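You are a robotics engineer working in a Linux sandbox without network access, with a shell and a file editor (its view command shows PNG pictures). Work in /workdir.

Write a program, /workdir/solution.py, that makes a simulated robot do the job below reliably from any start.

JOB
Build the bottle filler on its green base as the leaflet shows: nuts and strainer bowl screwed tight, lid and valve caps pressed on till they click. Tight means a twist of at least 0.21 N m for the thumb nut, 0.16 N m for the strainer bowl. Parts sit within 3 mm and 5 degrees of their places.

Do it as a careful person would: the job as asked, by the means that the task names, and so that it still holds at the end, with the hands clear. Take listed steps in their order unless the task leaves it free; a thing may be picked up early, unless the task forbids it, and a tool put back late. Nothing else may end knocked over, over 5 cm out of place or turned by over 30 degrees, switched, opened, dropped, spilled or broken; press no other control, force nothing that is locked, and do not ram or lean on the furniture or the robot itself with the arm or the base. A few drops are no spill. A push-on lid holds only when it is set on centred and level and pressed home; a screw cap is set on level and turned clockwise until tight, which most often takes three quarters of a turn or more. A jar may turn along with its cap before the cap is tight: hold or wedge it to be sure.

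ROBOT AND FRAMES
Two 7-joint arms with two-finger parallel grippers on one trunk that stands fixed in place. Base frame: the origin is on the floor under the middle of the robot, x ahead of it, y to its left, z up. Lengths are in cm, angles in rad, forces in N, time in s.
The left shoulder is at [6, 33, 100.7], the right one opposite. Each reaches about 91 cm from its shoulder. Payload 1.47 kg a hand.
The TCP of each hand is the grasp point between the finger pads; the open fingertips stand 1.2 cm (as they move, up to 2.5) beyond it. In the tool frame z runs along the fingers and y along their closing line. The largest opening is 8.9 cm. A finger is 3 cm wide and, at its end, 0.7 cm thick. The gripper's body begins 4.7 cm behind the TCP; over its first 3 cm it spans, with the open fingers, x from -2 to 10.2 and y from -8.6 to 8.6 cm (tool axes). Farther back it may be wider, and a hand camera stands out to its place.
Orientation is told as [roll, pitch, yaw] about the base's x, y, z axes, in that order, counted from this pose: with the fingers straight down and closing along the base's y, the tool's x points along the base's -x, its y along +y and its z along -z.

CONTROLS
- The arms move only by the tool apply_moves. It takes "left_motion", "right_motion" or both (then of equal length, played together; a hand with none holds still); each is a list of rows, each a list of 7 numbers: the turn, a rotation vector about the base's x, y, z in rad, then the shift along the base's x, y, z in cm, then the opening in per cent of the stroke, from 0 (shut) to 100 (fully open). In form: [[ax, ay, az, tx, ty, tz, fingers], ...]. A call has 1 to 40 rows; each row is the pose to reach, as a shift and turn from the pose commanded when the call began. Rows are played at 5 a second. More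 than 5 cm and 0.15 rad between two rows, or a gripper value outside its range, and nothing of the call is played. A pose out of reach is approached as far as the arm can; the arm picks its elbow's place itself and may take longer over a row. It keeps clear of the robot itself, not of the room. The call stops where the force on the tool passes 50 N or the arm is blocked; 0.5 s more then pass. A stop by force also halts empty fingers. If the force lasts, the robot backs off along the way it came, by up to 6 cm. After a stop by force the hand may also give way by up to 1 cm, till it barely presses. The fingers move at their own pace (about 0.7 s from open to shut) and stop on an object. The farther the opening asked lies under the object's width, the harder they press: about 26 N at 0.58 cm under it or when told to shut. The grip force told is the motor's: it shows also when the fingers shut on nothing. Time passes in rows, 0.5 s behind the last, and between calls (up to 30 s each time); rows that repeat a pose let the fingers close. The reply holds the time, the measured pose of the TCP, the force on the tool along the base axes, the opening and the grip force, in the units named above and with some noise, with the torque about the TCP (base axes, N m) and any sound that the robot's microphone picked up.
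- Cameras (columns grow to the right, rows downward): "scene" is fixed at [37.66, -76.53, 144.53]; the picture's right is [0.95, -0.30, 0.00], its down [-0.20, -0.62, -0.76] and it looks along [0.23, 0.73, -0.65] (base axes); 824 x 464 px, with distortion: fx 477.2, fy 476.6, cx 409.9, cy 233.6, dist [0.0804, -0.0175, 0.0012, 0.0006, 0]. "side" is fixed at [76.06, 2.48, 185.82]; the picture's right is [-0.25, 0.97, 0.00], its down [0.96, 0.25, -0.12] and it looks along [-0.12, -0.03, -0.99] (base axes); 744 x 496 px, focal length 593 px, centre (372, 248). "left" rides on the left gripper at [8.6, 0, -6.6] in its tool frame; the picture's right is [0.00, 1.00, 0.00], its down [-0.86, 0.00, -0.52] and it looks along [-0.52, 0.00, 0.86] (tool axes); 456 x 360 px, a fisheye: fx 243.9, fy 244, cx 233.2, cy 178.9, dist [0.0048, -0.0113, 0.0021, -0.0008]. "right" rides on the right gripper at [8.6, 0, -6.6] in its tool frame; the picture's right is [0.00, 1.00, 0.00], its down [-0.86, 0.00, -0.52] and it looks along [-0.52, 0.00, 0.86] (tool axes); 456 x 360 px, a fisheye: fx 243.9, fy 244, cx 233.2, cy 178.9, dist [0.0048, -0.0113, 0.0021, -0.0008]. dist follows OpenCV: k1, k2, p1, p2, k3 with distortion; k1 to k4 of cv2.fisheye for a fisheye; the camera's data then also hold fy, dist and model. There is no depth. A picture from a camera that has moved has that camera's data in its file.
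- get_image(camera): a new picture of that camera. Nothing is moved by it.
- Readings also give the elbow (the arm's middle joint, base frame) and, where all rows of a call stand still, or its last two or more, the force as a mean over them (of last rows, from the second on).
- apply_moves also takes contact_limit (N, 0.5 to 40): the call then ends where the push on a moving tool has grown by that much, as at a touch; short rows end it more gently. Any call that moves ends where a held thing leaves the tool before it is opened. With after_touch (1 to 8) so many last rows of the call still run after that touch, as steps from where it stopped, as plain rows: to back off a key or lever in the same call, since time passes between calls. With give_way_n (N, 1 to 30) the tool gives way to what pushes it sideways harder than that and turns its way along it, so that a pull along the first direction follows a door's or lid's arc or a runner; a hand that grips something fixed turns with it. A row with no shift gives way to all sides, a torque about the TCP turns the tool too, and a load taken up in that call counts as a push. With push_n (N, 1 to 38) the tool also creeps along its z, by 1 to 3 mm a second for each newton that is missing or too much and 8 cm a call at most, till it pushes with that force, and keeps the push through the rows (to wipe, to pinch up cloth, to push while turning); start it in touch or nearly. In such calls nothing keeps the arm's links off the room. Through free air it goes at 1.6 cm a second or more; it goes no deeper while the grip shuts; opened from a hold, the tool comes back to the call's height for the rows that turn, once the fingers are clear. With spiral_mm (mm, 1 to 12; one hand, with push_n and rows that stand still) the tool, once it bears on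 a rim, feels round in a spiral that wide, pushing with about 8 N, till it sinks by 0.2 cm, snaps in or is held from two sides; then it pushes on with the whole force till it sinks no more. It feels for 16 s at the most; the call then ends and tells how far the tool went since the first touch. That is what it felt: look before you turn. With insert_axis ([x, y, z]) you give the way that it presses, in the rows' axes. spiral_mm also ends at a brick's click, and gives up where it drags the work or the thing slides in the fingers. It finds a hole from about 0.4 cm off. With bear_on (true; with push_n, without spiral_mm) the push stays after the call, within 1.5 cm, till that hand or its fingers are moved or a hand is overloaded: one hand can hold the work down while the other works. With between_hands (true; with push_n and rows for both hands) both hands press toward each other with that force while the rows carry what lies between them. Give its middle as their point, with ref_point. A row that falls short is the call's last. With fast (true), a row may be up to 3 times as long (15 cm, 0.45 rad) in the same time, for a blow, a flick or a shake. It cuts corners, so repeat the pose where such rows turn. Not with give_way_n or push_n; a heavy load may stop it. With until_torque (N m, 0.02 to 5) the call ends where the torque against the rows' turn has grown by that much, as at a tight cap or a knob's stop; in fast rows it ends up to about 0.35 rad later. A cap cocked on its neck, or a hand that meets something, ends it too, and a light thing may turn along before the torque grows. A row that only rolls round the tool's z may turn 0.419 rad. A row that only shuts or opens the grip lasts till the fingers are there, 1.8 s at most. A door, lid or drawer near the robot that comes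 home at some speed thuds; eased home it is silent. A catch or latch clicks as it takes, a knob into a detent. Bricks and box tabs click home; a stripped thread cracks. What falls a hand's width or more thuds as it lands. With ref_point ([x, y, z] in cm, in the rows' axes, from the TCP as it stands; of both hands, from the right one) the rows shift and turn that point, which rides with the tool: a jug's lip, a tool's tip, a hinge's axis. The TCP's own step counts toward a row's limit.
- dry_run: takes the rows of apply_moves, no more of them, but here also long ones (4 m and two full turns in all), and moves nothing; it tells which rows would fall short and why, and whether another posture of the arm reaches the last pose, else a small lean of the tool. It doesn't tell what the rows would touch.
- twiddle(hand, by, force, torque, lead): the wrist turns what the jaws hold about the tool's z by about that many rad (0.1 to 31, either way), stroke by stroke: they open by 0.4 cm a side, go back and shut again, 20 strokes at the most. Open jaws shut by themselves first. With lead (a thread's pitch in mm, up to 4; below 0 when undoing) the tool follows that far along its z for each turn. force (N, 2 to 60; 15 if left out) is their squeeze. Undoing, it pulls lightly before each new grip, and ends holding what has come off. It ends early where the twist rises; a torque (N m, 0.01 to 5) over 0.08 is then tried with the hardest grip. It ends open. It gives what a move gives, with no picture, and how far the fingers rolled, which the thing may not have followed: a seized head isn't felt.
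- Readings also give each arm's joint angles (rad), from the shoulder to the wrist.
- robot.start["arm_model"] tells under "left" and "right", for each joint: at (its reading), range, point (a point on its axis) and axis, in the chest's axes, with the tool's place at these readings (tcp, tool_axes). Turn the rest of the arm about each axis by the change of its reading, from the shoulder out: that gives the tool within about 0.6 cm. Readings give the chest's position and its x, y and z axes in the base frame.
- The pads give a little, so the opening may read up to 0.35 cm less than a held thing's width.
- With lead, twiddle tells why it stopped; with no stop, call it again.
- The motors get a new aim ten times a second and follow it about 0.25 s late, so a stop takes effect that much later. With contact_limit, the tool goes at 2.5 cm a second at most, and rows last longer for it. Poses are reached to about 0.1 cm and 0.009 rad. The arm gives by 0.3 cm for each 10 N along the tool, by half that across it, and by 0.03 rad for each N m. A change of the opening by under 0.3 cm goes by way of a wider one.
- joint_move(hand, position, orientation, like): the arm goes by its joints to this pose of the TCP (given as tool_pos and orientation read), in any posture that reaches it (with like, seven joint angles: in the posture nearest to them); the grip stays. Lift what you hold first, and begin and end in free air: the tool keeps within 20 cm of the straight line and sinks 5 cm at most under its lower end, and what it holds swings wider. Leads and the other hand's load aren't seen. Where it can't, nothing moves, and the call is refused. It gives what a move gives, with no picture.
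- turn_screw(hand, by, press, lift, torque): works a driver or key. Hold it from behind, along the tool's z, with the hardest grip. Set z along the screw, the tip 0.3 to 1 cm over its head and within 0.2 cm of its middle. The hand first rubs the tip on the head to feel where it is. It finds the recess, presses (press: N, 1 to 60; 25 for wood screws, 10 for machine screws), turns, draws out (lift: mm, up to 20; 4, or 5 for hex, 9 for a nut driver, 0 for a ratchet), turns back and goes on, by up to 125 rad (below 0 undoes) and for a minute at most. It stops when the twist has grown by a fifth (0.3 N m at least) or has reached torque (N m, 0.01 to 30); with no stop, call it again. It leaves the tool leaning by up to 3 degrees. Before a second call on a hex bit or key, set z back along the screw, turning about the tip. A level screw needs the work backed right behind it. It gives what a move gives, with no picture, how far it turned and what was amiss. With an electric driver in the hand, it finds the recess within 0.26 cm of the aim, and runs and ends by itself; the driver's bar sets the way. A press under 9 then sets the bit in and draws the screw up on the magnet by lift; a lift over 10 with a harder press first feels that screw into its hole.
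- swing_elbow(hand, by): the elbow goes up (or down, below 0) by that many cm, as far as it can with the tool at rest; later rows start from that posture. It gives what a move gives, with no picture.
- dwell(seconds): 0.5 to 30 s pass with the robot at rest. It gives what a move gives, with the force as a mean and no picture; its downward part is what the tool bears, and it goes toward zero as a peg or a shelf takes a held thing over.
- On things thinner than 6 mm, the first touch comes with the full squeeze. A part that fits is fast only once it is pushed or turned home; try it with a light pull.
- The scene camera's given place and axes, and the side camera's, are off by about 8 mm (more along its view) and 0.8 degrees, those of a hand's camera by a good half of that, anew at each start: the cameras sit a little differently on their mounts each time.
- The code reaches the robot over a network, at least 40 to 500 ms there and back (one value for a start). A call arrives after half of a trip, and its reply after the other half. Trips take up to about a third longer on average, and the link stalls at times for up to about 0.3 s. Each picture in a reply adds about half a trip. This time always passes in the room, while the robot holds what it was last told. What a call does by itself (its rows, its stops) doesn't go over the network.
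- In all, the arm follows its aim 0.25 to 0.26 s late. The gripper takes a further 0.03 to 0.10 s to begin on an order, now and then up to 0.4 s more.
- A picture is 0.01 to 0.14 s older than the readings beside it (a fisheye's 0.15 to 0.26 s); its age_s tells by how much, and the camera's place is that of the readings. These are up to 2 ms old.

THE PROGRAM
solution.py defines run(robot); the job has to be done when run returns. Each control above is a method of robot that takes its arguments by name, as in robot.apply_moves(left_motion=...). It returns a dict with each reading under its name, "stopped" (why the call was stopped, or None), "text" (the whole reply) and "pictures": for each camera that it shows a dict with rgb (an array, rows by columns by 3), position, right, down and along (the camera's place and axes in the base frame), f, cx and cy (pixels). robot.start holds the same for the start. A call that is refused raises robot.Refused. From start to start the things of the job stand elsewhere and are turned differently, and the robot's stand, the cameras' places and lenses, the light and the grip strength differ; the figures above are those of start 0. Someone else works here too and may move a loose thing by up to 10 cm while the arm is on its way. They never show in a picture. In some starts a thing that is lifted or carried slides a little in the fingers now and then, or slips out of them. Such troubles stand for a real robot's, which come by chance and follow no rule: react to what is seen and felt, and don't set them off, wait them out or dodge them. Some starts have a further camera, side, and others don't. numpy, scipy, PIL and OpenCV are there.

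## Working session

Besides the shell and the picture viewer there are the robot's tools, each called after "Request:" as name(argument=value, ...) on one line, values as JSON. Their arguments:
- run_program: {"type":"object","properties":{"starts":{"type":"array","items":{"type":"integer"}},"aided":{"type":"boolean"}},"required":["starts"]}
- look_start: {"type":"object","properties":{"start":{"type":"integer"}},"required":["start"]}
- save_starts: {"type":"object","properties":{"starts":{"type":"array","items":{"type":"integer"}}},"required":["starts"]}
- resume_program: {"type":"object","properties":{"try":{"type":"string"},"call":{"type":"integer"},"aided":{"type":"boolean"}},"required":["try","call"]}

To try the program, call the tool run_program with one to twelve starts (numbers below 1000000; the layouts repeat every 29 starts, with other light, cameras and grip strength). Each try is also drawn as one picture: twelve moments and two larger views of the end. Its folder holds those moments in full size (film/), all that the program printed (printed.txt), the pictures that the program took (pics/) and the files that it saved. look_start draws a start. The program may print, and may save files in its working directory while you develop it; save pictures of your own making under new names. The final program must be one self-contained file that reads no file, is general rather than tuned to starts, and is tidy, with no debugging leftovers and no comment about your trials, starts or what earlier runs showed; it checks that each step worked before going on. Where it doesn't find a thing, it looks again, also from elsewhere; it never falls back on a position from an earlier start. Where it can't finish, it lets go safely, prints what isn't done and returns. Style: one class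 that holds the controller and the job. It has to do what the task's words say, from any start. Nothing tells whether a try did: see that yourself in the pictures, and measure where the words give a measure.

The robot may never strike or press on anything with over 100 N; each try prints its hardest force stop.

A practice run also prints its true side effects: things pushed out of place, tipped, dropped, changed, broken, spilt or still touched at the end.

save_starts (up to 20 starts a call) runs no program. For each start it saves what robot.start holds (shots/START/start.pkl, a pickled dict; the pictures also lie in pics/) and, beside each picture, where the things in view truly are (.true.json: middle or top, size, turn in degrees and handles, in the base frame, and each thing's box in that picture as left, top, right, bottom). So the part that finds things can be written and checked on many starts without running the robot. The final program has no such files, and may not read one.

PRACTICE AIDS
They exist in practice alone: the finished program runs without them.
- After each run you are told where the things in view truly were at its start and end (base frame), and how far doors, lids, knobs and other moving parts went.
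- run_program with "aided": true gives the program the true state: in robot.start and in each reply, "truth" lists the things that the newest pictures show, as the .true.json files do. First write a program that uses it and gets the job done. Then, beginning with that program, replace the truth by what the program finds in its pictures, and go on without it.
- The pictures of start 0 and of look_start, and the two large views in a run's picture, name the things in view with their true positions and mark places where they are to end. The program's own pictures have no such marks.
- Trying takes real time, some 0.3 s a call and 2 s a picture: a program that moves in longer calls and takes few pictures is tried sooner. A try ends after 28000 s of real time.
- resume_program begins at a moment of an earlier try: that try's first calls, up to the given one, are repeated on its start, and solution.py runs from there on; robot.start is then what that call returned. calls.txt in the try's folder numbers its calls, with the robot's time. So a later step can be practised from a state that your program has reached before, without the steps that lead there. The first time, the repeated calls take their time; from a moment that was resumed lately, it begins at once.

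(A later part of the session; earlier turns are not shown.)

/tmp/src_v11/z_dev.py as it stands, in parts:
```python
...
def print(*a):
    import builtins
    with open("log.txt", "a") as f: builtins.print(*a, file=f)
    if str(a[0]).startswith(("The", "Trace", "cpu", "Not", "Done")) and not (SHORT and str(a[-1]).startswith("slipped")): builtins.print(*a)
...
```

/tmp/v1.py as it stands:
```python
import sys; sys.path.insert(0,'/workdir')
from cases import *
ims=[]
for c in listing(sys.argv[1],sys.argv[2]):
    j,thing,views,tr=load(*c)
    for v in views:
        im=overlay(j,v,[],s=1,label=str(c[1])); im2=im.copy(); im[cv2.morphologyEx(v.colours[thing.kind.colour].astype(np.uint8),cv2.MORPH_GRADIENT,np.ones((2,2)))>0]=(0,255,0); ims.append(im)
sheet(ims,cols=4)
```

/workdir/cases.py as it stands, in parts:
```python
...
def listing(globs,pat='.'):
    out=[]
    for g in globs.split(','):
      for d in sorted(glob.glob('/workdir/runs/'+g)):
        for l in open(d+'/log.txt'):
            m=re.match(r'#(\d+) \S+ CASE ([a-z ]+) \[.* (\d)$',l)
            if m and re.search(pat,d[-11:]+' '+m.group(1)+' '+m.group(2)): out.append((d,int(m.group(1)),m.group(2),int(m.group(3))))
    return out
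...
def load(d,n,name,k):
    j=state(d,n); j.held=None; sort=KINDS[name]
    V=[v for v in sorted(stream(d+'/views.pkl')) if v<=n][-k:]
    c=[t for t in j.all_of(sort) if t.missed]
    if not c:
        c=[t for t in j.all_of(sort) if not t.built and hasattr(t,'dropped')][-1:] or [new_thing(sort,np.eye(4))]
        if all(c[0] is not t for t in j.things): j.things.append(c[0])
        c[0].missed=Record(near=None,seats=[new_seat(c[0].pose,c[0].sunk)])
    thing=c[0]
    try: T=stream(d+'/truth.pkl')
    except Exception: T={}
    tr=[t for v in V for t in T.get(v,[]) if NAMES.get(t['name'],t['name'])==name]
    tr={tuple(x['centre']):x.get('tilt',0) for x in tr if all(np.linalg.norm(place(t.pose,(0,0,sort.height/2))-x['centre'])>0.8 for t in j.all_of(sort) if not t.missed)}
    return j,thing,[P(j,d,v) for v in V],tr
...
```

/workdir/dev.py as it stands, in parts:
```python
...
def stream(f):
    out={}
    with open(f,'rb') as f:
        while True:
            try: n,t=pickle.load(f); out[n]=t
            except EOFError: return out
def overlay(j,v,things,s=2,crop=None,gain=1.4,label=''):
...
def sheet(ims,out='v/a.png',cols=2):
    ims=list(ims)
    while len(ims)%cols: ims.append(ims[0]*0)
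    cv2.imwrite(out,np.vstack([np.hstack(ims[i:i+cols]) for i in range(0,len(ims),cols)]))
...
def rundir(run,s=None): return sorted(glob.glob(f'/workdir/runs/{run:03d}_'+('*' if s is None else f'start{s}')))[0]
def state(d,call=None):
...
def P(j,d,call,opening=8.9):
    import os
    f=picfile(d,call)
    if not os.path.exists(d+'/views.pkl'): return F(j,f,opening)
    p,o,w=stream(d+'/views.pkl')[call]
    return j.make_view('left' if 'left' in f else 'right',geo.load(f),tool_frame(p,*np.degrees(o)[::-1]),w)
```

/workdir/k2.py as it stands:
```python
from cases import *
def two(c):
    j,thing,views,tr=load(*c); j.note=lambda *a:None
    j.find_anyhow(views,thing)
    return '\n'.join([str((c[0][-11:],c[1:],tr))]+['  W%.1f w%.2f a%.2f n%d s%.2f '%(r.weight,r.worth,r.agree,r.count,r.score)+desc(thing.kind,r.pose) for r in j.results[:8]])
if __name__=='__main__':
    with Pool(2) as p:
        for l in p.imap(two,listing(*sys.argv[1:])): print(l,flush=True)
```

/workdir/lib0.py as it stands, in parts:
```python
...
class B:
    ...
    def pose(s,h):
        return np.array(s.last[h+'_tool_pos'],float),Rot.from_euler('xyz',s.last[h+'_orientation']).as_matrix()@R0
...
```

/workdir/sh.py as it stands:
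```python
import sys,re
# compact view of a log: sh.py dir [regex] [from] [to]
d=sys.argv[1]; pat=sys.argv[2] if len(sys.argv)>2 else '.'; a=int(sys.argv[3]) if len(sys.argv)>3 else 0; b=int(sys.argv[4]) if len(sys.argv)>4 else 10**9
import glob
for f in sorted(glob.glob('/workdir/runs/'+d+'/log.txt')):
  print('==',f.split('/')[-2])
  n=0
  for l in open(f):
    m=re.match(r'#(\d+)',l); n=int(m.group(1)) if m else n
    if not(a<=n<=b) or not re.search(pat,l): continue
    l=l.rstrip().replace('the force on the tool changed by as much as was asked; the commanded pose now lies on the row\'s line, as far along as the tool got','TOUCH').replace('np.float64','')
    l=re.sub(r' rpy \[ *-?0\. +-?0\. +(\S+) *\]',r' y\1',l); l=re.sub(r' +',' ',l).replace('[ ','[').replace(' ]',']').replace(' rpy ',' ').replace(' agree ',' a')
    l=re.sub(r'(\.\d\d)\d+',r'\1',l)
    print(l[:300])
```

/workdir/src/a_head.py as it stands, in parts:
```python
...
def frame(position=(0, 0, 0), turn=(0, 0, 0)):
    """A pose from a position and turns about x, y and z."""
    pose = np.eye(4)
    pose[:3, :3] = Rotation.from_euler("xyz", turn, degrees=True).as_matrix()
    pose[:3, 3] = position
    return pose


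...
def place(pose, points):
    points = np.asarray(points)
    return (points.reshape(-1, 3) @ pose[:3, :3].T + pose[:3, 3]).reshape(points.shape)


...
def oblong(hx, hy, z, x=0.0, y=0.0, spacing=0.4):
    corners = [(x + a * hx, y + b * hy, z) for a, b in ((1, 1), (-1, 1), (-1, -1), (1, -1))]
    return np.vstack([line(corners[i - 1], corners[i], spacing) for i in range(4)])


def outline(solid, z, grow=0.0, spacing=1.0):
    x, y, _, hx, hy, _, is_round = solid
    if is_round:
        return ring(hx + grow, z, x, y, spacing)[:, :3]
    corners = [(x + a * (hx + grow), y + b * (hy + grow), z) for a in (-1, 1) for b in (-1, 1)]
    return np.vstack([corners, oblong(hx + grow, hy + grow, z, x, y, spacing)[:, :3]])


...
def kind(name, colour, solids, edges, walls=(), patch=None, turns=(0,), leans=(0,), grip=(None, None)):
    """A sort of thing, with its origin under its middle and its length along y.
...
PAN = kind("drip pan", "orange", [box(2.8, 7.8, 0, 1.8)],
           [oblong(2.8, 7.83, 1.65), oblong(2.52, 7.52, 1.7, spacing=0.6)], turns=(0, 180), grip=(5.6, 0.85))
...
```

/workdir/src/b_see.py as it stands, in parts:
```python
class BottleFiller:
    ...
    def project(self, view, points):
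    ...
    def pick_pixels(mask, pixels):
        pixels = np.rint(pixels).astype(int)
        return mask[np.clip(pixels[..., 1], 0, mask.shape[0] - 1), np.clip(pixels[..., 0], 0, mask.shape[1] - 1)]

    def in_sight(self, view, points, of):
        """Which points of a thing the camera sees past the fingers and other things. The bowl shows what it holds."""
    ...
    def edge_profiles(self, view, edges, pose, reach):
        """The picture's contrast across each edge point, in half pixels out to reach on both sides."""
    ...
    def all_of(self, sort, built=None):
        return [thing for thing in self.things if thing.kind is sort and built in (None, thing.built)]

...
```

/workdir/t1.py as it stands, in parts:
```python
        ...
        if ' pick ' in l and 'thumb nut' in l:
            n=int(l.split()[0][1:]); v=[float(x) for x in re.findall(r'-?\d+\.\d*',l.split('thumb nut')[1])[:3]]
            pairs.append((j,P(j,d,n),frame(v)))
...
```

Request:
run_program(starts=[79,80,81,82,83], aided=true)

```text
start 79: the program ran to its end; ended at 2543 s after 1257 calls; force stops 0; side effects: bf knob2 on the floor; picture: runs/036_start79/film.png
truly, at the start (base frame, cm): drip pan middle [56.2, 31.0, 74.9], turned -93.0 degrees; bottle nest middle [66.0, 34.4, 75.4], turned -82.0 degrees; sample bottle middle [79.1, 40.6, 78.1], turned -73.0 degrees; sample bottle middle [73.7, 34.2, 78.1], turned -107.0 degrees; sample bottle middle [76.3, 22.5, 78.1], turned -95.0 degrees; filler column middle [73.0, -22.5, 83.1], turned -90.0 degrees; filler column middle [73.0, -27.7, 83.1], turned -90.0 degrees; manifold middle [58.8, 5.2, 75.9], turned -85.0 degrees; filling spout middle [73.0, -32.7, 79.3], turned -90.0 degrees; filling spout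 middle [73.0, -37.5, 79.3], turned -90.0 degrees; filling spout middle [73.0, -42.3, 79.3], turned -90.0 degrees; strainer middle [59.8, -31.1, 75.9], turned -101.0 degrees; thumb nut middle [80.1, 14.5, 74.8], turned -80.0 degrees; thumb nut middle [78.2, -0.1, 74.8], turned -118.0 degrees; valve cap middle [63.9, -18.0, 75.0], turned -123.0 degrees; valve cap middle [63.6, -23.5, 75.0], turned -82.0 degrees
truly, at the end (base frame, cm): drip pan middle [69.5, -2.6, 75.9], turned -90.0 degrees; bottle nest middle [69.6, -2.6, 76.8], turned -90.0 degrees; sample bottle middle [69.7, 3.0, 79.9], turned 80.0 degrees; sample bottle middle [69.7, -8.2, 79.9], turned 82.0 degrees; sample bottle middle [69.6, -2.7, 79.9], turned -134.0 degrees; filler column middle [69.5, -12.5, 83.5], turned -92.0 degrees; filler column middle [69.5, 14.5, 83.5], turned 178.0 degrees; manifold middle [69.5, 1.0, 89.9], turned -90.0 degrees; filling spout middle [74.8, -32.8, 82.5], turned -81.0 degrees; filling spout middle [69.5, -2.5, 88.9], turned -130.0 degrees; filling spout middle [69.5, -8.0, 88.9], turned -11.0 degrees; strainer middle [69.4, 8.8, 94.4], turned -117.0 degrees; thumb nut middle [69.5, -12.5, 91.4], turned -114.0 degrees; thumb nut middle [69.5, 14.5, 91.4], turned -118.0 degrees; valve cap middle [69.5, -8.0, 93.0], turned -133.0 degrees; valve cap middle [69.5, -2.5, 93.0], turned -22.0 degrees
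The fall 133 bottle [64. 19. 85.] [66. 25. 75.] lean 90
The fall 268 bottle [67. 14. 85.] [82. 31. 75.] lean 90
The fall 403 thumb nut [66. 25. 76.] [66. 25. 75.] lean 0
The fall 533 manifold [65.  1. 97.] [61.  1. 76.] lean 0
The fall 597 thumb nut [70. 23. 94.] [68. 24. 75.] lean 180
The fall 739 thumb nut [ 62. -13.  96.] [ 54. -37.  76.] lean 90
Trace 968 lid RuntimeError('short search [array([69.,  9., 99.])]')
Trace 1045 spout RuntimeError('short search [array([ 65., -33.,  88.])]')
The fall 1103 spout [70. -8. 96.] [70. -8. 89.] lean 0
Trace 1197 valve cap RuntimeError('short search [array([69., -1., 95.])]')
Trace 1257 last look RuntimeError("the strainer bowl doesn't show in its place")
cpu 178.238852464 sim 2542.9 calls 1257

start 80: the program ran to its end; ended at 224 s after 122 calls; force stops 0; side effects: none; picture: runs/036_start80/film.png
truly, at the start (base frame, cm): drip pan middle [58.5, 31.7, 74.9], turned -76.0 degrees; bottle nest middle [67.6, 35.5, 75.4], turned -90.0 degrees; sample bottle middle [74.3, 37.1, 78.1], turned -105.0 degrees; sample bottle middle [75.3, 30.7, 78.1], turned -64.0 degrees; sample bottle middle [72.0, 21.4, 78.1], turned -90.0 degrees; filler column middle [73.0, -22.5, 83.1], turned -90.0 degrees; filler column middle [73.0, -27.7, 83.1], turned -90.0 degrees; manifold middle [58.5, 2.9, 75.9], turned -89.0 degrees; filling spout middle [73.0, -32.7, 79.3], turned -90.0 degrees; filling spout middle [73.0, -37.5, 79.3], turned -90.0 degrees; filling spout middle [73.0, -42.3, 79.3], turned -90.0 degrees; strainer middle [59.3, -31.1, 75.9], turned -58.0 degrees; thumb nut middle [77.8, 17.7, 74.8], turned -95.0 degrees; thumb nut middle [77.8, 9.1, 74.8], turned -85.0 degrees; valve cap middle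 [65.3, -24.3, 75.0], turned -74.0 degrees; valve cap middle [65.9, -31.5, 75.0], turned -103.0 degrees
truly, at the end (base frame, cm): drip pan middle [69.6, -2.5, 75.9], turned 90.0 degrees; bottle nest middle [67.7, 35.2, 75.4], turned -90.0 degrees; sample bottle middle [74.3, 37.1, 78.1], turned -105.0 degrees; sample bottle middle [75.3, 30.7, 78.1], turned -64.0 degrees; sample bottle middle [72.0, 21.4, 78.1], turned -90.0 degrees; filler column middle [73.0, -22.5, 83.1], turned -90.0 degrees; filler column middle [73.0, -27.7, 83.1], turned -90.0 degrees; manifold middle [58.5, 2.9, 75.9], turned -89.0 degrees; filling spout middle [73.0, -32.7, 79.3], turned -90.0 degrees; filling spout middle [73.0, -37.5, 79.3], turned -90.0 degrees; filling spout middle [73.0, -42.3, 79.3], turned -90.0 degrees; strainer middle [59.3, -31.1, 75.9], turned -58.0 degrees; thumb nut middle [77.8, 17.7, 74.8], turned -95.0 degrees; thumb nut middle [77.8, 9.1, 74.8], turned -85.0 degrees; valve cap middle [65.3, -24.3, 75.0], turned -74.0 degrees; valve cap middle [65.9, -31.5, 75.0], turned -103.0 degrees
The fall 81 drip pan [60. 33. 85.] [60. 34. 75.] lean 0
Trace 122 bottle nest ^^^^^^^^^
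  File "solution.py", line 1907, in _dropping
    rows = [[*step_to(self.aim[hand], p).tolist(), 100 * (self.opening[hand] if i < len(part) - 3 else self.held.width + 0.25) / STROKE] for i, p in enumerate(part)]
                                                                                                       ^^^^^^^^^^^^^^^
AttributeError: 'NoneType' object has no attribute 'width'

Trace 122 bottle , line 1741, in add
    self.install(sort, new_seat(self.toward_plan(self.built_at(holder, y).pose @ frame((0, offset, z)), y),
                                                 ~~~~~~~~~~~~~^^^^^^^^^^^
  File "solution.py", line 1733, in built_at
    return min(self.all_of(sort, built=True), key=lambda thing: np.linalg.norm(thing.pose[:2, 3] - at[:2]))
ValueError: min() iterable argument is empty

cpu 23.002804845 sim 223.5 calls 122

start 81: the program ran to its end; ended at 288 s after 154 calls; force stops 0; side effects: none; picture: runs/036_start81/film.png
truly, at the start (base frame, cm): drip pan middle [56.4, 35.4, 74.9], turned -92.0 degrees; bottle nest middle [65.0, 34.5, 75.4], turned -84.0 degrees; sample bottle middle [72.3, 41.2, 78.1], turned -63.0 degrees; sample bottle middle [73.9, 30.6, 78.1], turned -84.0 degrees; sample bottle middle [76.7, 23.2, 78.1], turned -96.0 degrees; filler column middle [73.0, -22.5, 83.1], turned -90.0 degrees; filler column middle [73.0, -27.7, 83.1], turned -90.0 degrees; manifold middle [60.5, 2.2, 75.9], turned -88.0 degrees; filling spout middle [73.0, -32.7, 79.3], turned -90.0 degrees; filling spout middle [73.0, -37.5, 79.3], turned -90.0 degrees; filling spout middle [73.0, -42.3, 79.3], turned -90.0 degrees; strainer middle [59.0, -33.6, 75.9], turned -93.0 degrees; thumb nut middle [82.7, 10.1, 74.8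], turned -88.0 degrees; thumb nut middle [80.6, -5.8, 74.8], turned -113.0 degrees; valve cap middle [67.0, -25.7, 75.0], turned -98.0 degrees; valve cap middle [60.9, -27.0, 75.0], turned -78.0 degrees
truly, at the end (base frame, cm): drip pan middle [69.6, -2.6, 75.9], turned -90.0 degrees; bottle nest middle [69.6, -0.8, 77.6], turned -90.0 degrees; sample bottle middle [72.3, 41.2, 78.1], turned -63.0 degrees; sample bottle middle [73.9, 30.6, 78.1], turned -84.0 degrees; sample bottle middle [76.7, 23.2, 78.1], turned -96.0 degrees; filler column middle [73.0, -22.5, 83.1], turned -90.0 degrees; filler column middle [73.0, -27.7, 83.1], turned -90.0 degrees; manifold middle [60.5, 2.2, 75.9], turned -88.0 degrees; filling spout middle [73.0, -32.7, 79.3], turned -90.0 degrees; filling spout middle [73.0, -37.5, 79.3], turned -90.0 degrees; filling spout middle [73.0, -42.3, 79.3], turned -90.0 degrees; strainer middle [59.0, -33.6, 75.9], turned -93.0 degrees; thumb nut middle [82.7, 10.1, 74.8], turned -88.0 degrees; thumb nut middle [80.6, -5.8, 74.8], turned -113.0 degrees; valve cap middle [67.0, -25.7, 75.0], turned -98.0 degrees; valve cap middle [60.9, -27.0, 75.0], turned -78.0 degrees
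Trace 154 bottle nest RuntimeError('short search [array([69., -2., 81.])]')
Trace 154 bottle , line 1741, in add
    self.install(sort, new_seat(self.toward_plan(self.built_at(holder, y).pose @ frame((0, offset, z)), y),
                                                 ~~~~~~~~~~~~~^^^^^^^^^^^
  File "solution.py", line 1733, in built_at
    return min(self.all_of(sort, built=True), key=lambda thing: np.linalg.norm(thing.pose[:2, 3] - at[:2]))
ValueError: min() iterable argument is empty

cpu 45.957186755 sim 287.6 calls 154

start 82: the program ran to its end; ended at 1469 s after 715 calls; force stops 0; side effects: none; picture: runs/036_start82/film.png
truly, at the start (base frame, cm): drip pan middle [56.3, 28.3, 74.9], turned -90.0 degrees; bottle nest middle [66.8, 34.0, 75.4], turned -87.0 degrees; sample bottle middle [75.3, 40.7, 78.1], turned -89.0 degrees; sample bottle middle [81.0, 33.8, 78.1], turned -69.0 degrees; sample bottle middle [73.0, 23.6, 78.1], turned -101.0 degrees; filler column middle [73.0, -22.5, 83.1], turned -90.0 degrees; filler column middle [73.0, -27.7, 83.1], turned -90.0 degrees; manifold middle [56.7, 2.6, 75.9], turned -93.0 degrees; filling spout middle [73.0, -32.7, 79.3], turned -90.0 degrees; filling spout middle [73.0, -37.5, 79.3], turned -90.0 degrees; filling spout middle [73.0, -42.3, 79.3], turned -90.0 degrees; strainer middle [54.7, -28.0, 75.9], turned -94.0 degrees; thumb nut middle [80.5, 16.9, 74.8], turned -88.0 degrees; thumb nut middle [83.3, 0.1, 74.8], turned -116.0 degrees; valve cap middle [63.8, -21.8, 75.0], turned -81.0 degrees; valve cap middle [60.4, -30.6, 75.0], turned -98.0 degrees
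truly, at the end (base frame, cm): drip pan middle [69.5, -2.4, 75.9], turned -90.0 degrees; bottle nest middle [69.5, -2.4, 76.8], turned 90.0 degrees; sample bottle middle [69.5, -7.9, 79.9], turned -119.0 degrees; sample bottle middle [69.6, 3.1, 79.9], turned -129.0 degrees; sample bottle middle [69.5, -2.4, 79.9], turned -75.0 degrees; filler column middle [69.5, -12.4, 83.5], turned -90.0 degrees; filler column middle [69.5, 14.5, 83.5], turned 179.0 degrees; manifold middle [62.5, 2.5, 75.9], turned -88.0 degrees; filling spout middle [73.0, -32.7, 79.3], turned -90.0 degrees; filling spout middle [73.0, -37.5, 79.3], turned -90.0 degrees; filling spout middle [73.0, -42.3, 79.3], turned -90.0 degrees; strainer middle [54.7, -28.0, 75.9], turned -94.0 degrees; thumb nut middle [62.9, -14.4, 75.2], turned -87.0 degrees; thumb nut middle [69.5, 14.5, 91.4], turned 35.0 degrees; valve cap middle [64.0, -28.4, 75.5], turned -167.0 degrees; valve cap middle [60.4, -30.6, 75.0], turned -98.0 degrees
The fall 109 bottle nest [63. 34. 83.] [67. 34. 75.] lean 0
The fall 195 bottle [65. 24. 83.] [65. 22. 76.] lean 90
The fall 434 manifold [65.  2. 95.] [63.  3. 76.] lean 2
Trace 458 manifold RuntimeError("can't get hold of the manifold")
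The fall 536 thumb nut [70. 15. 94.] [57. 31. 75.] lean 180
The fall 687 thumb nut [ 59. -17.  93.] [ 63. -14.  75.] lean 14
The fall 715 valve cap [ 62. -31.  82.] [ 64. -28.  75.] lean 90
Trace 715 thumb nut RuntimeError("can't get hold of the thumb nut")
Trace 715 strainer bowl , line 1741, in add
    self.install(sort, new_seat(self.toward_plan(self.built_at(holder, y).pose @ frame((0, offset, z)), y),
                                                 ~~~~~~~~~~~~~^^^^^^^^^^^
  File "solution.py", line 1733, in built_at
    return min(self.all_of(sort, built=True), key=lambda thing: np.linalg.norm(thing.pose[:2, 3] - at[:2]))
ValueError: min() iterable argument is empty

cpu 112.509270756 sim 1468.6 calls 715

start 83: the program ran to its end; ended at 1726 s after 833 calls; force stops 0; side effects: none; picture: runs/036_start83/film.png
truly, at the start (base frame, cm): drip pan middle [56.1, 26.1, 74.9], turned -75.0 degrees; bottle nest middle [66.9, 31.9, 75.4], turned -91.0 degrees; sample bottle middle [82.6, 26.6, 78.1], turned -54.0 degrees; sample bottle middle [74.7, 33.7, 78.1], turned -69.0 degrees; sample bottle middle [73.0, 21.6, 78.1], turned -103.0 degrees; filler column middle [73.0, -22.5, 83.1], turned -90.0 degrees; filler column middle [73.0, -27.7, 83.1], turned -90.0 degrees; manifold middle [57.1, -1.4, 75.9], turned -76.0 degrees; filling spout middle [73.0, -32.7, 79.3], turned -90.0 degrees; filling spout middle [73.0, -37.5, 79.3], turned -90.0 degrees; filling spout middle [73.0, -42.3, 79.3], turned -90.0 degrees; strainer middle [57.3, -30.8, 75.9], turned -71.0 degrees; thumb nut middle [77.9, 10.6, 74.8], turned -81.0 degrees; thumb nut middle [81.7, 1.7, 74.8], turned -64.0 degrees; valve cap middle [65.4, -21.5, 75.0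], turned -98.0 degrees; valve cap middle [65.2, -26.8, 75.0], turned -69.0 degrees
truly, at the end (base frame, cm): drip pan middle [69.5, -2.4, 75.9], turned -90.0 degrees; bottle nest middle [59.4, 30.0, 75.4], turned -90.0 degrees; sample bottle middle [82.6, 26.6, 78.1], turned -54.0 degrees; sample bottle middle [74.7, 33.7, 78.1], turned -69.0 degrees; sample bottle middle [73.0, 21.6, 78.1], turned -103.0 degrees; filler column middle [73.0, -22.5, 83.1], turned -90.0 degrees; filler column middle [73.0, -27.7, 83.1], turned -90.0 degrees; manifold middle [57.1, -1.4, 75.9], turned -76.0 degrees; filling spout middle [73.0, -32.7, 79.3], turned -90.0 degrees; filling spout middle [73.0, -37.5, 79.3], turned -90.0 degrees; filling spout middle [73.0, -42.3, 79.3], turned -90.0 degrees; strainer middle [57.3, -30.8, 75.9], turned -71.0 degrees; thumb nut middle [77.9, 10.6, 74.8], turned -81.0 degrees; thumb nut middle [81.7, 1.7, 74.8], turned -64.0 degrees; valve cap middle [65.4, -21.5, 75.0], turned -98.0 degrees; valve cap middle [65.2, -26.8, 75.0], turned -69.0 degrees
Trace 833 bottle nest RuntimeError("can't fit the bottle nest")
Trace 833 bottle , line 1741, in add
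    self.install(sort, new_seat(self.toward_plan(self.built_at(holder, y).pose @ frame((0, offset, z)), y),
                                                 ~~~~~~~~~~~~~^^^^^^^^^^^
  File "solution.py", line 1733, in built_at
    return min(self.all_of(sort, built=True), key=lambda thing: np.linalg.norm(thing.pose[:2, 3] - at[:2]))
ValueError: min() iterable argument is empty

cpu 69.728236084 sim 1725.7 calls 833
```

```bash
cd /workdir; python3 sh.py 036_start83 '.' 85 260 | grep -v elbow | cut -c1-200 | head -50
```

```text
== 036_start83
#86 136s confirm column [72.97 -22.41 74.58] y0.2 {T[0.03 -0.09 0.02] y0 t0} [[73.09 -22.55 74.58] y-0.6 a0.90 n 42] 0.12
#86 136s CASE drip pan [69.48 -2.45 73.98] [-0. -0.2 -0.2] {T[0.62 0.55 1.62] y13 t180} 4
#86 136s confirm drip pan [69.48 -2.49 74.98] y0. {T[0.62 0.59 0.62] y13 t180} [[69.44 -2.43 74.98] y-0.2 a0.33 n 680] 0.72
#86 136s anyhow drip pan 6 [[70.1 -1.91 75.6] y12.7 a0.64 n 680] 5.56
#101 166s CASE drip pan [70.1 -1.91 75.6] y12.7 {T[0. 0.01 0.] y13 t180} 4
#101 166s confirm drip pan [69.48 -2.49 74.98] y0. {T[0.62 0.59 0.62] y13 t180} [[69.46 -2.23 74.98] y-0. a0.32 n 680] 0.69
#101 166s anyhow drip pan 6 [[70.1 -1.91 75.57] y12.7 a0.60 n 680] 4.66
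#101 166s found drip pan [70.1 -1.91 75.57] y12.7 {T[-0. 0.01 0.03] y13 t180}
#101 166s plan right drip pan [70.1 -1.91 75.57] y12.7 {T[-0. 0.01 0.03] y13 t180} [70.13 -2.02 78.81] ytr [282.7 10. 0.] [69.48 -2.6 78.22] ytr [270. 10. 0.] 10.31
#107 186s confirm drip pan [70.1 -1.91 75.57] y12.7 {T[-0. 0.01 0.03] y13 t180} [[70.11 -1.89 75.57] y12.6 a0.61 n 170] 1.00
#107 186s pick right drip pan [70.11 -1.89 75.57] y12.6 {T[-0.01 -0.01 0.03] y13 t180}
#112 192s gripped 5.60 18.20 drip pan [70.11 -1.89 75.57] y12.6 {T[0.09 -0.01 0.03] y13 t180} [[70.18 -1.91 75.58] [-0.3 -0.2 12.4] a0.55 n 151]
#114 193s turned 0.96 0.96 [-0.05 -0.01 -0. -0. 0. -0.02]
#114 193s held drip pan [70.26 -1.92 77.15] [0. -0.2 12.4] {T[0.04 -0.08 0.05] y13 t180} 5.60 [-0. -0. 0. -0. -0. 0.02] 0.96
#117 196s turned 0.80 0.79 [-0.08 -0. -0. 0. 0.01 -0.01]
#117 196s held drip pan [69.64 -2.57 76.33] [0. -0.1 0.1] {T[-0.04 -0.03 0.07] y0 t180} 5.60 [0. 0. 0. 0.01 0. 0.01] 0.80
#119 > stopped in row 10 (right hand): TOUCH
#119 200s down drip pan [69.48 -2.42 74.98] [0.1 -0.1 0.1] {T[0.12 -0.18 1.42] y0 t180} [0.11 -0.11 0.12 0. 0.07 -0.] [0.2, -1.0, 0.6]
#120 200s turned 0.78 0.81 [-0.25 -0. -0. 0. 0. 0.01]
#120 200s held drip pan [69.48 -2.42 74.98] [0.1 -0.1 0.1] {T[0.02 -0.08 0.02] y0 t180} 5.60 [-0. 0. 0. 0.01 0. -0.01] 0.78
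#124 204s placed drip pan [69.48 -2.45 74.98] y0. {T[0.02 -0.05 0.02] y0 t180} [[69.55 -2.41 74.98] y0.4 a0.61 n 170] [[69.55 -2.41 74.99] [-0.3 0. 0.4] a0.61 n 170] [69.48 -2.49 74.98] y0.
#124 204s plan left bottle nest [66.93 31.88 73.98] y-0.9 {T[-0.03 0.02 0.02] y-1 t0} [66.93 31.68 78.29] ytr [269.1 15. 0.] [69.52 -2.23 79.69] ytr [90.4 15. -0.] 10.34
#129 214s confirm bottle nest [66.93 31.88 73.98] y-0.9 {T[-0.03 0.02 0.02] y-1 t0} [[66.91 31.94 73.98] y-0.8 a0.89 n 184] 1.00
#129 214s pick left bottle nest [66.91 31.94 73.98] y-0.8 {T[-0.01 -0.04 0.02] y-1 t0}
#134 220s gripped 4.82 19.00 bottle nest [66.91 31.94 73.98] y-0.8 {T[0.09 -0.04 0.02] y-1 t0} [[67. 31.94 73.95] [-0.2 -0.1 -0.8] a0.88 n 164]
#136 222s turned 0.98 0.98 [-0.02 0. -0. -0. -0. -0.01]
#136 222s held bottle nest [66.88 32.09 75.59] [0.1 -0.1 -0.8] {T[0.02 0.02 0.01] y-1 t0} 4.82 [0. -0. -0. -0. -0. 0.] 0.98
#140 232s turned 0.84 0.81 [0.31 0. -0. 0.01 0. 0.04]
#140 232s held bottle nest [69.5 -2.44 81.74] y-179.3 {T[0. 0.04 -0.04] y181 t0} 4.82 [0. 0. -0. 0.02 -0.01 -0.04] 0.84
#143 235s turned 0.80 0.81 [-0.29 -0. 0. 0. -0.03 0.04]
#143 235s held bottle nest [69.5 -2.41 77.51] y-179.2 {T[0. 0.01 -0.01] y181 t0} 4.82 [0. -0. -0. 0.02 0. -0.01] 0.80
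#145 > stopped in row 6 (left hand): TOUCH
#145 238s down bottle nest [69.55 -2.44 76.8] [0.1 0. -179.7] {T[-0.05 0.04 0.7] y181 t0} [-0.06 -0. -0.12 0.02 -0.01 1.42] [0.6, -0.4, 0.8]
#146 238s turned 0.82 0.85 [-0.33 -0. 0. -0.01 -0.03 0.05]
#146 238s held bottle nest [69.55 -2.44 76.8] [0.1 0. -179.7] {T[0.05 0.04 -0.] y180 t0} 4.82 [-0. 0. 0. 0.02 0.01 -0.02] 0.82
#147 > the left tool went since the first touch: [0.24, 0.52, -0.02]
#147 256s felt bottle nest [69.81 -1.95 76.79] [0.5 0. -179.5] {T[-0.21 -0.46 0.01] y180 t0} [-0.51 -0. 0.05 0.28 0.49 1.4] [-1.1, 1.5, 7.4]
#148 256s turned 0.84 0.80 [0.35 0. 0. -0.01 0.01 0.04]
#148 256s held bottle nest [69.81 -1.95 76.79] [0.5 0. -179.5] {T[-0.01 0.04 0.01] y181 t0} 4.82 [0. -0. -0. 0.02 0.01 -0.07] 0.84
#150 257s turned 0.85 0.81 [0.33 0. -0. -0. 0.01 0.03]
#150 257s held bottle nest [69.58 -1.92 76.85] [-0.1 -0.2 -179.6] {T[0.02 0.02 0.05] y181 t1} 4.82 [0. -0. 0. 0.02 -0.01 -0.06] 0.85
#152 > stopped in row 3 (left hand): TOUCH
#152 259s down bottle nest [69.47 -2.46 76.79] [-0.1 0. -179.5] {T[0.13 0.56 0.11] y181 t1} [0.06 0. 0.05 -0.06 -0.02 1.41] [0.6, 0.6, 0.8]
#153 259s turned 0.81 0.82 [-0.3 -0. 0. -0. -0.02 0.03]
#153 259s held bottle nest [69.47 -2.46 76.79] [-0.1 0. -179.5] {T[0.03 0.06 0.01] y180 t0} 4.82 [-0. 0. -0. 0.01 0. -0.01] 0.81
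#154 > the left tool went since the first touch: [0.26, 0.55, -0.01]
#154 276s felt bottle nest [69.79 -1.86 76.79] [-0.1 0. -179.6] {T[-0.29 -0.54 0.01] y180 t0} [0.06 0. -0. 0.26 0.58 1.41] [-2.3, 0.8, 9.2]
#155 276s turned 0.84 0.83 [-0.38 -0. 0. -0.01 -0.02 0.04]
#155 276s held bottle nest [69.79 -1.86 76.79] [-0.1 0. -179.6] {T[0.01 -0.04 0.01] y180 t0} 4.82 [-0. -0. -0. 0.01 0.01 -0.01] 0.84
```

```bash
cd /workdir; export OMP_NUM_THREADS=1 OPENBLAS_NUM_THREADS=1; python3 sh.py 036_start81 '.' 85 160 | grep -v elbow | cut -c1-200 | head -20; python3 k2.py 036_start81 | head -9; python3 sh.py 036_start79 '.' 890 1046 | grep -v elbow | cut -c1-200 | head -40
```

```text
== 036_start81
#86 145s gripped 4.80 23.40 bottle nest [64.99 34.45 73.96] y5.6 {T[0.01 0.05 0.04] y6 t0} [[64.93 34.45 73.97] [-0.3 0.1 5.5] a0.88 n 139]
#89 152s DROPPED bottle nest [69.44 -2.46 79.41] [-0. 0.3 -0.] 0.79 [69.49 -2.48 81.45] y-0.3
The bottle nest slipped out of the fingers.
#89 152s slipped bottle nest [69.44 -2.46 79.41] [-0. 0.3 -0.]
#107 180s confirm column [73.03 -22.43 74.56] y-0.1 {T[-0.03 -0.07 0.04] y0 t0} [[73.02 -22.39 74.56] y-0.2 a0.88 n 59] 0.17
#107 180s CASE bottle nest [69.44 -2.46 73.96] [-0. 0.3 -0.] {T[0.15 1.66 2.24] y0 t6} 4
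#107 180s confirm bottle nest [69.49 -2.48 75.36] y-0.3 {T[0.11 1.68 0.84] y0 t6} [[69.56 -0.86 75.36] y0.4 a0.52 n 750] 1.00
#107 180s anyhow bottle nest 4 [[69.42 -0.6 77.42] [20. 48.6 21.6] a0.48 n 827] -9.30
#122 213s confirm column [73.03 -22.43 74.56] y-0.1 {T[-0.03 -0.07 0.04] y0 t0} [[72.96 -22.52 74.56] y-0.6 a0.82 n 80] 0.08
#122 213s confirm column [73.03 -22.43 74.56] y-0.1 {T[-0.03 -0.07 0.04] y0 t0} [[73.03 -22.47 74.56] y-0.3 a0.83 n 121] 0.19
#122 213s CASE bottle nest [69.44 -2.46 73.96] [-0. 0.3 -0.] {T[0.15 1.66 2.24] y0 t6} 4
#122 213s confirm bottle nest [69.49 -2.48 75.36] y-0.3 {T[0.11 1.68 0.84] y0 t6} [[69.55 -6.27 75.36] y1.7 a0.59 n 673] 0.68
#122 213s anyhow bottle nest 8 [[53.6 -9.29 79.02] [-51.4 -12.1 81.7] a0.67 n 281] -3.23
#135 244s confirm column [73.03 -22.43 74.56] y-0.1 {T[-0.03 -0.07 0.04] y0 t0} [[72.98 -22.43 74.56] y0. a0.94 n 47] 0.12
#135 244s CASE bottle nest [69.44 -2.46 73.96] [-0. 0.3 -0.] {T[0.15 1.66 2.24] y0 t6} 4
#135 244s confirm bottle nest [69.49 -2.48 75.36] y-0.3 {T[0.11 1.68 0.84] y0 t6} [[68.52 -3.31 75.36] y0.1 a0.46 n 880] 0.44
#135 244s anyhow bottle nest 4 [[69.7 0.24 77.34] [17.2 -37.7 146.7] a0.52 n 844] -8.58
#154 288s CASE bottle nest [69.44 -2.46 73.96] [-0. 0.3 -0.] {T[0.15 1.66 2.24] y0 t6} 4
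#154 288s confirm bottle nest [69.49 -2.48 75.36] y-0.3 {T[0.11 1.68 0.84] y0 t6} [[69.5 -6.83 75.36] y2. a0.55 n 449] 0.56
('036_start81', (107, 'bottle nest', 4), {(69.6, -0.8, 77.6): 6})
  W2.2 w0.70 a0.87 n759 s0.25 [69.6 -0.8 77.5] head -88 lean 6
  W2.2 w0.70 a0.87 n759 s0.25 [69.6 -0.8 77.5] head -89 lean 6
  W-10.6 w0.12 a0.67 n539 s0.25 [69.4 -0.8 78.2] head 5 lean 136
  W-10.8 w0.11 a0.66 n522 s0.25 [69.5 -0.8 78. ] head 8 lean 136
('036_start81', (122, 'bottle nest', 4), {(69.6, -0.8, 77.6): 6})
  W-3.2 w0.46 a0.68 n435 s0.21 [60.8 -4.2 74.6] head 158 lean 3
  W-4.3 w0.42 a0.72 n533 s0.21 [61.2 -4.3 75.2] head 175 lean 7
  W-7.3 w0.06 a0.54 n262 s0.33 [51.4 -7.4 80.2] head 93 lean 94
== 036_start79
#890 1863s turned 0.87 0.87 [0.43 -0.74 -0. 0.03 0.03 -0.01]
#890 1863s held strainer [69.46 8.88 93.75] [0.5 -0.1 -19.9] {T[-0.06 -0.07 0.05] y-28 t1} 4.35 [-0. 0. -0. -0.03 -0.01 0.03] 0.87
#894 1868s placed strainer [69.46 8.82 92.49] y0.1 {T[-0.06 -0.02 0.01] y-27 t0} [[69.47 8.83 92.49] y0.1 a0.85 n 212] [[69.46 8.82 92.64] [-0.6 0.9 0.1] a0.86 n 212] [69.46 8.77 93.84] y0.1
#894 1868s plan right lid [56.9 -39.4 73.99] y0. [56.71 -39.63 76.81] ytr [230. 25. 0.] [69.21 8.62 98.46] ytr [210.1 25. 0.] 10.50
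#897 1874s confirm lid [56.9 -39.4 73.99] y0. [[56.99 -39.5 73.99] y0. a0.86 n 166] 1.00
#897 1874s pick right lid [56.99 -39.5 73.99] y0.
#902 1880s gripped 5.72 18.80 lid [56.99 -39.5 73.99] y0. [[57. -39.49 73.99] [1.2 -0.8 0.1] a0.70 n 148]
#906 1893s DROPPED lid [69.38 8.81 97.46] [-0.2 0.1 -19.9] 0.92 [69.46 8.77 97.34] y-19.9
The lid slipped out of the fingers.
#906 1893s slipped lid [69.38 8.81 97.46] [-0.2 0.1 -19.9]
#931 1942s CASE lid [69.38 8.81 73.99] [-0.2 0.1 -19.9] 4
#931 1942s confirm lid [69.46 8.77 95.64] y0.1 [[69.45 8.84 95.64] y0.1 a0.59 n 150] 1.00
#931 1942s anyhow lid 0
#943 1963s CASE lid [69.45 8.84 95.64] y0.1 3
#943 1963s confirm lid [69.46 8.77 95.64] y0.1 [[69.46 8.77 95.64] y0.1 a0.00 n 0] 0.00
#943 1963s anyhow lid 0
#946 1968s CASE lid [69.45 8.84 95.64] y0.1 1
#946 1968s confirm lid [69.46 8.77 95.64] y0.1 [[69.46 8.77 95.64] y0.1 a0.00 n 0] 0.00
#946 1968s anyhow lid 0
#968 2013s CASE lid [69.45 8.84 95.64] y0.1 4
#968 2013s confirm lid [69.46 8.77 95.64] y0.1 [[69.46 8.77 95.64] y0.1 a0.00 n 0] 0.00
#968 2013s anyhow lid 0
Trace 968 lid RuntimeError('short search [array([69., 9., 99.])]')
#968 2013s plan right spout [73.05 -32.6 74.99] y0. {T[-0.05 -0.1 0.01] y0 t0} [72.97 -33.04 84.13] ytr [260. 25. 0.] [69.42 2.67 93.68] ytr [260.1 25. -0.] 12.46
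#976 2030s confirm spout [73.05 -32.6 74.99] y0. {T[-0.05 -0.1 0.01] y0 t0} [[73.06 -32.61 74.99] y0. a0.92 n 84] 1.00
#976 2030s pick right spout [73.06 -32.61 74.99] y0. {T[-0.06 -0.09 0.01] y0 t0}
#981 2036s gripped 2.57 18.40 spout [73.06 -32.61 74.99] y0. {T[-0.06 -0.09 0.01] y0 t0} [[73.01 -32.55 74.86] [0.8 -0.1 0.2] a0.85 n 59]
#983 2041s DROPPED spout [65.2 -32.58 84.12] [0. -0.3 0.2] 0.07 [67.86 -32.62 84.16] [0.1 -0. 0.1]
The spout slipped out of the fingers.
#983 2041s slipped spout [65.2 -32.58 84.12] [0. -0.3 0.2]
#998 2065s CASE spout [65.2 -32.58 73.99] [0. -0.3 0.2] {T[7.82 -4.92 1.01] y0 t0} 4
#998 2065s confirm spout [73.06 -32.61 74.99] y0. {T[1.74 -0.19 3.21] y9 t36} [[73.31 -32.47 74.99] y0. a0.43 n 335] 0.38
#998 2065s confirm spout [69.49 3.11 84.54] y0.1 [[69.49 3.11 84.54] y0.1 a0.00 n 0] 0.00
#998 2065s anyhow spout 4 [[76.02 -32.72 77.28] y0. a0.55 n 332] 0.86
#1017 2108s CASE spout [65.2 -32.58 73.99] [0. -0.3 0.2] {T[7.82 -4.92 1.01] y0 t0} 4
#1017 2108s confirm spout [73.06 -32.61 74.99] y0. {T[1.74 -0.19 3.21] y9 t36} [[73.31 -32.87 74.99] y0. a0.46 n 332] 0.38
#1017 2108s confirm spout [69.49 3.11 84.54] y0.1 [[69.49 3.11 84.54] y0.1 a0.00 n 0] 0.00
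#1017 2108s anyhow spout 14 [[72.03 -32.99 79.2] [-0.6 37.2 2.6] a0.92 n 181] 0.61
#1032 2138s CASE spout [65.2 -32.58 73.99] [0. -0.3 0.2] {T[7.82 -4.92 1.01] y0 t0} 4Traceback (most recent call last):
  File "/workdir/k2.py", line 8, in <module>
    for l in p.imap(two,listing(*sys.argv[1:])): print(l,flush=True)
                                                 ~~~~~^^^^^^^^^^^^^^
BrokenPipeError: [Errno 32] Broken pipe
Exception ignored on flushing sys.stdout:
BrokenPipeError: [Errno 32] Broken pipe
```

```bash
cd /workdir; export OMP_NUM_THREADS=1 OPENBLAS_NUM_THREADS=1; python3 sh.py 036_start83 '.' 58 85 | grep -v elbow | cut -c1-200 | head -50; sed -n 62,72p runs/036_start83/calls.txt | cut -c1-200; python3 - <<'EOF'
from dev import *
A=stream(rundir(36,83)+'/arms.pkl')
for n in range(62,72):
    if n in A: r=A[n]; print(n,r['time_s'],r['left_tool_pos'],r['left_grip_width'],r['left_finger_force'],r['left_wrist_force'])
EOF
sed -i 's/^for c in listing(sys.argv\[1\],sys.argv\[2\])/for c in listing(*sys.argv[1:])/' /tmp/v1.py; python3 /tmp/v1.py '036*' '83 86 |81 107 |79 1017 '
```

```text
== 036_start83
#62 100s gripped 5.57 17.90 drip pan [56.01 26.1 73.98] y15.2 {T[-0.01 0. 0.02] y15 t0} [[55.97 26.08 73.97] [0.2 0.1 15.2] a0.80 n 128]
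#64 102s turned 0.90 0.91 [-0.04 -0.01 0. -0. -0. 0.01]
#64 102s held drip pan [55.99 26.26 75.44] [-0. 0.1 15.2] {T[0.01 -0.06 0.06] y15 t0} 5.57 [-0. 0. 0. 0. 0. -0.01] 0.90
#67 108s turned 0.96 0.96 [0.04 -0. 0. 0.01 -0. 0.04]
#67 108s held drip pan [69.33 -0.23 77.94] [-0.1 -0.3 -0.1] {T[-0.03 0.03 -0.04] y0 t0} 5.57 [-0. -0. 0. 0.01 -0.01 -0.04] 0.96
The drip pan slipped out of the fingers.
#68 110s slipped drip pan [69.48 -2.45 76.17] [-0. -0.2 -0.2] {T[-0.18 2.25 1.73] y0 t0}
62 100.5 s get_image
63 101.8 s apply_moves
64 101.9 s get_image
65 104.0 s apply_moves
66 108.4 s apply_moves
67 108.5 s get_image
68 110.5 s apply_moves
69 111.7 s apply_moves
70 113.3 s apply_moves
71 115.8 s apply_moves
72 117.8 s apply_moves
63 101.8 [55.98, 26.37, 78.72] 5.57 17.9 [-0.4, 0.1, -0.9]
65 104.0 [56.11, 28.02, 80.16] 5.57 18.3 [-0.1, 0.2, 0.1]
66 108.4 [69.33, -0.12, 81.22] 5.57 18.1 [-0.7, -0.1, -0.5]
68 110.5 [69.48, -2.34, 79.45] 4.65 0.1 [-0.1, -0.5, -0.6]
69 111.7 [69.51, -2.35, 79.48] 6.62 0.1 [0.2, 0.7, -0.6]
70 113.3 [69.37, -2.33, 83.45] 6.62 0.0 [-0.2, -0.2, -0.3]
71 115.8 [62.24, 26.96, 95.93] 6.62 0.1 [0.4, -0.6, 0.4]
```

View /workdir/v/a.png

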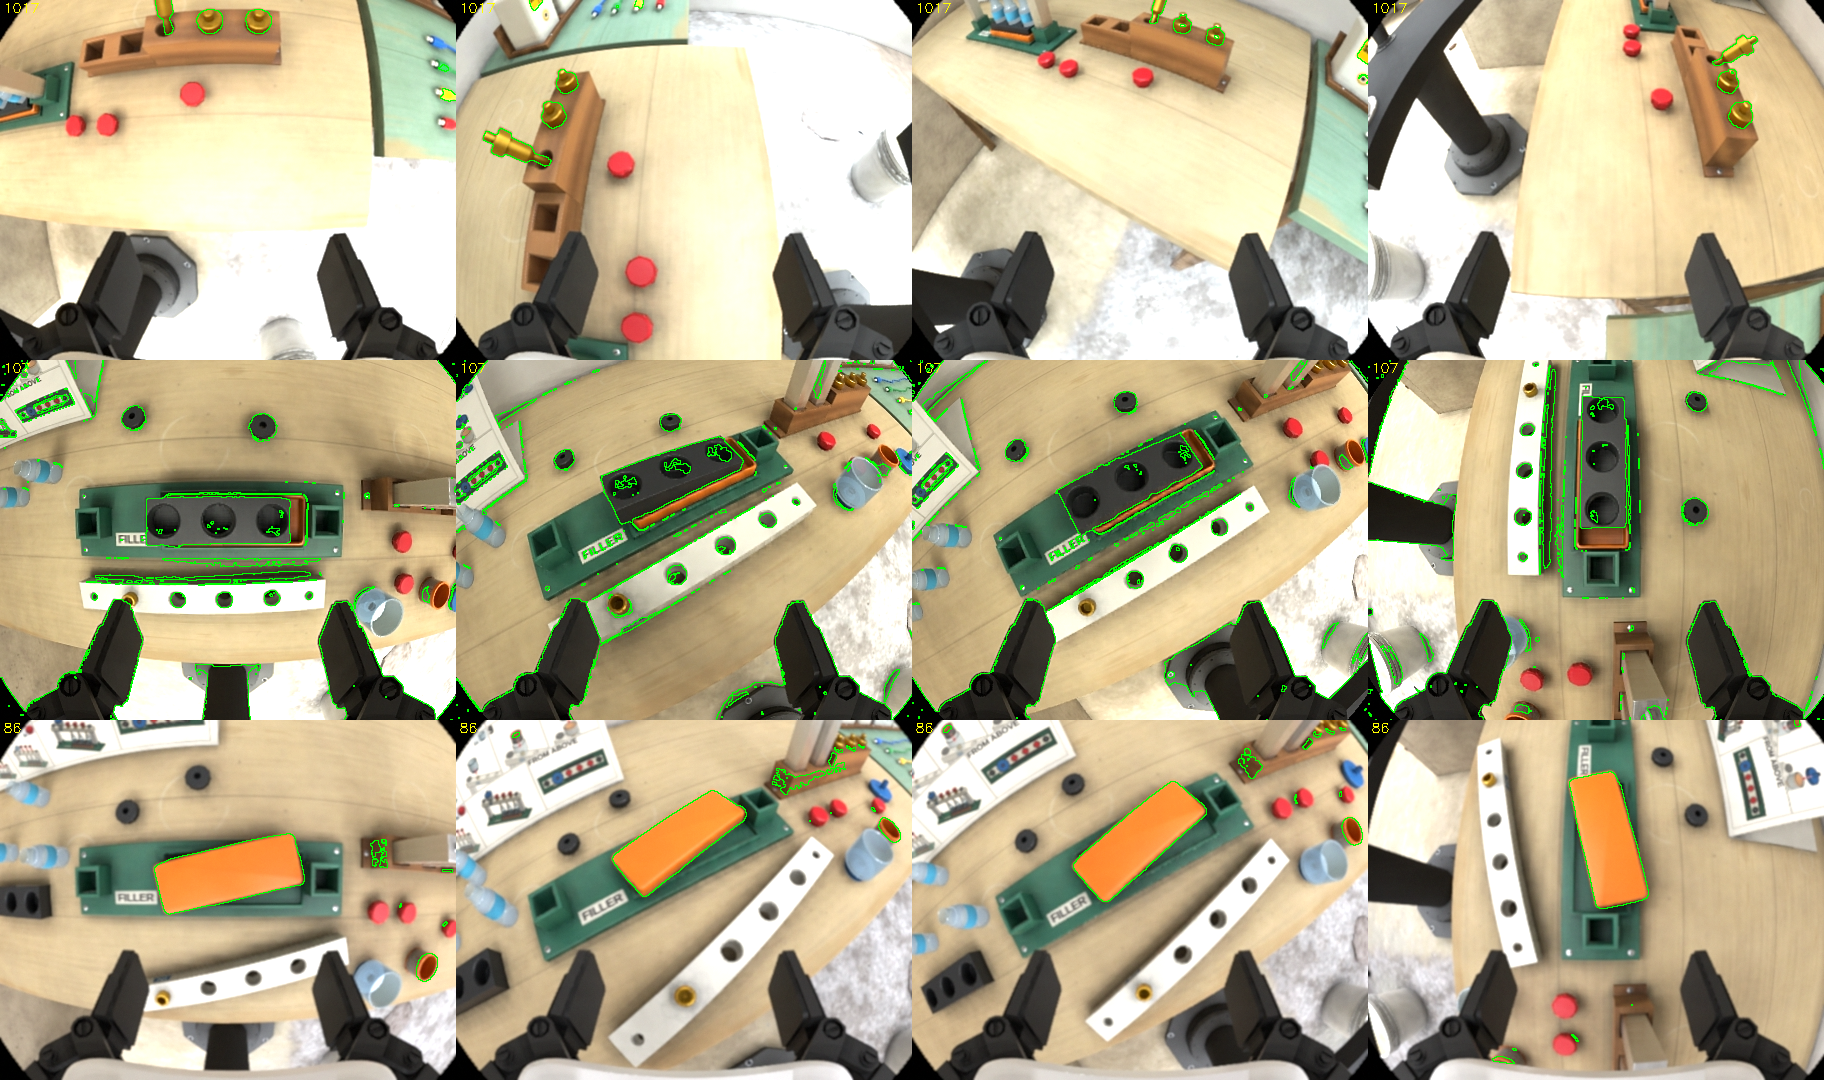

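```bash
cd /workdir; export OMP_NUM_THREADS=1 OPENBLAS_NUM_THREADS=1; cat > /tmp/v5.py <<'EOF'
import sys; sys.path.insert(0,'/workdir')
from cases import *
def rough(j,v,t,grows):
    disc=np.vstack([outline(t.kind.solids[0],t.kind.height,g,0.3) for g in grows])
    p=place(t.pose,disc); s=j.in_sight(v,p,t)
    if s.mean()<.7: return np.nan
    tone=j.pick_pixels(v.tone,j.project(v,p[s])); A=np.column_stack([disc[:,:2],disc[:,2]*0+1]); res=tone-A[s]@np.linalg.lstsq(A[s],tone,rcond=None)[0]
    return '%.1f/%.1f'%(tone.std(0).mean(),res.std(0).mean())
G=(-.7,-1.4)
ims=[]
for c in listing('036_start83',' (86|101) '):
    j,t,views,tr=load(*c); t.missed=None; t.pose=frame((70.1,-1.91,75.58),(0,0,12.7))
    print(c[0][-2:],[rough(j,v,t,G) for v in views])
t.pose=t.pose@frame((0,0,1.8),(180,0,0))
views.append(P(j,c[0],107))
R=[]
for hx in np.arange(2.2,2.9,.04):
    for z in np.arange(-.05,.5,.05):
        e=oblong(hx,hx+5,z)
        R.append((np.concatenate([j.edge_profiles(v,e,t.pose,1)[2][:,2] for v in views]).mean(),hx,z))
print(np.array(sorted(R)[-5:]))
PAN.edges=np.vstack([PAN.edges,oblong(sorted(R)[-1][1],5+sorted(R)[-1][1],sorted(R)[-1][2])])
sheet([overlay(j,v,[t],s=3 if i<4 else 2,crop=600,gain=1.) for i,v in enumerate(views)][2:],cols=3)
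for d in sorted(glob.glob('/workdir/runs/034*')):
    j=state(d,1); t=j.all_of(PAN)[0]
    print(d[-2:],[rough(j,P(j,d,v),t,G) for v in sorted(stream(d+'/views.pkl'))[0:2]],end=' ')
for c in listing('03[2346]*','pan'):
    j,t,views,tr=load(*c); l=[l for l in open(c[0]+'/log.txt') if 'found drip' in l][0]; a=[float(x) for x in re.findall(r'-?\d+\.\d*',l)[:6]]; t.pose=frame(a[:3],a[3:] if 'rpy' in l else (0,0,a[3])); t.missed=None
    print(c[0][-2:],[rough(j,v,t,G) for v in views])
EOF
python3 /tmp/v5.py
```

```text
83 ['6.1/2.7', '3.3/1.7', '5.4/3.0', '7.2/3.8']
83 ['6.0/3.4', '3.5/1.9', '5.7/3.1', '8.5/4.6']
[[28.29  2.8   0.1 ]
 [28.35  2.84  0.3 ]
 [28.4   2.8   0.15]
 [28.55  2.84  0.2 ]
 [28.62  2.84  0.25]]
67 ['36.6/28.8', '45.0/26.1'] 68 ['38.6/31.3', '29.8/15.7'] 69 ['32.3/27.7', '30.8/16.7'] 70 ['23.9/17.8', '32.4/13.2'] 71 ['30.7/23.9', '31.2/16.1'] 72 ['22.4/15.8', '29.7/13.1'] 73 ['40.4/26.6', '35.1/15.0'] 74 ['31.2/24.0', '34.0/13.9'] 75 ['32.7/23.6', '32.5/13.4'] 76 ['19.3/18.1', '32.0/19.9'] 77 ['27.9/26.4', '33.7/22.9'] 78 ['26.7/20.7', '33.8/16.2'] 62 ['34.4/31.9', '30.7/28.1', '24.6/20.9', '34.5/28.8']
64 ['27.7/22.0', '29.6/24.4', '14.1/12.9', '22.6/15.7']
66 ['25.6/18.6', '29.3/23.0', '9.1/8.2', '10.6/8.4']
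69 ['23.5/21.4', '23.2/22.9', '14.8/12.8', '14.9/13.7']
72 ['24.7/16.6', '21.3/17.2', '12.6/12.3', '15.8/11.1']
72 ['26.7/20.2', '24.2/20.1', '11.9/10.9', '19.4/13.2']
80 ['27.6/18.6', '23.1/17.0', '14.8/14.0', '14.6/11.6']
83 ['6.1/2.7', '3.3/1.7', '5.4/3.0', '7.2/3.8']
83 ['6.0/3.4', '3.5/1.9', '5.7/3.1', '8.5/4.6']
```

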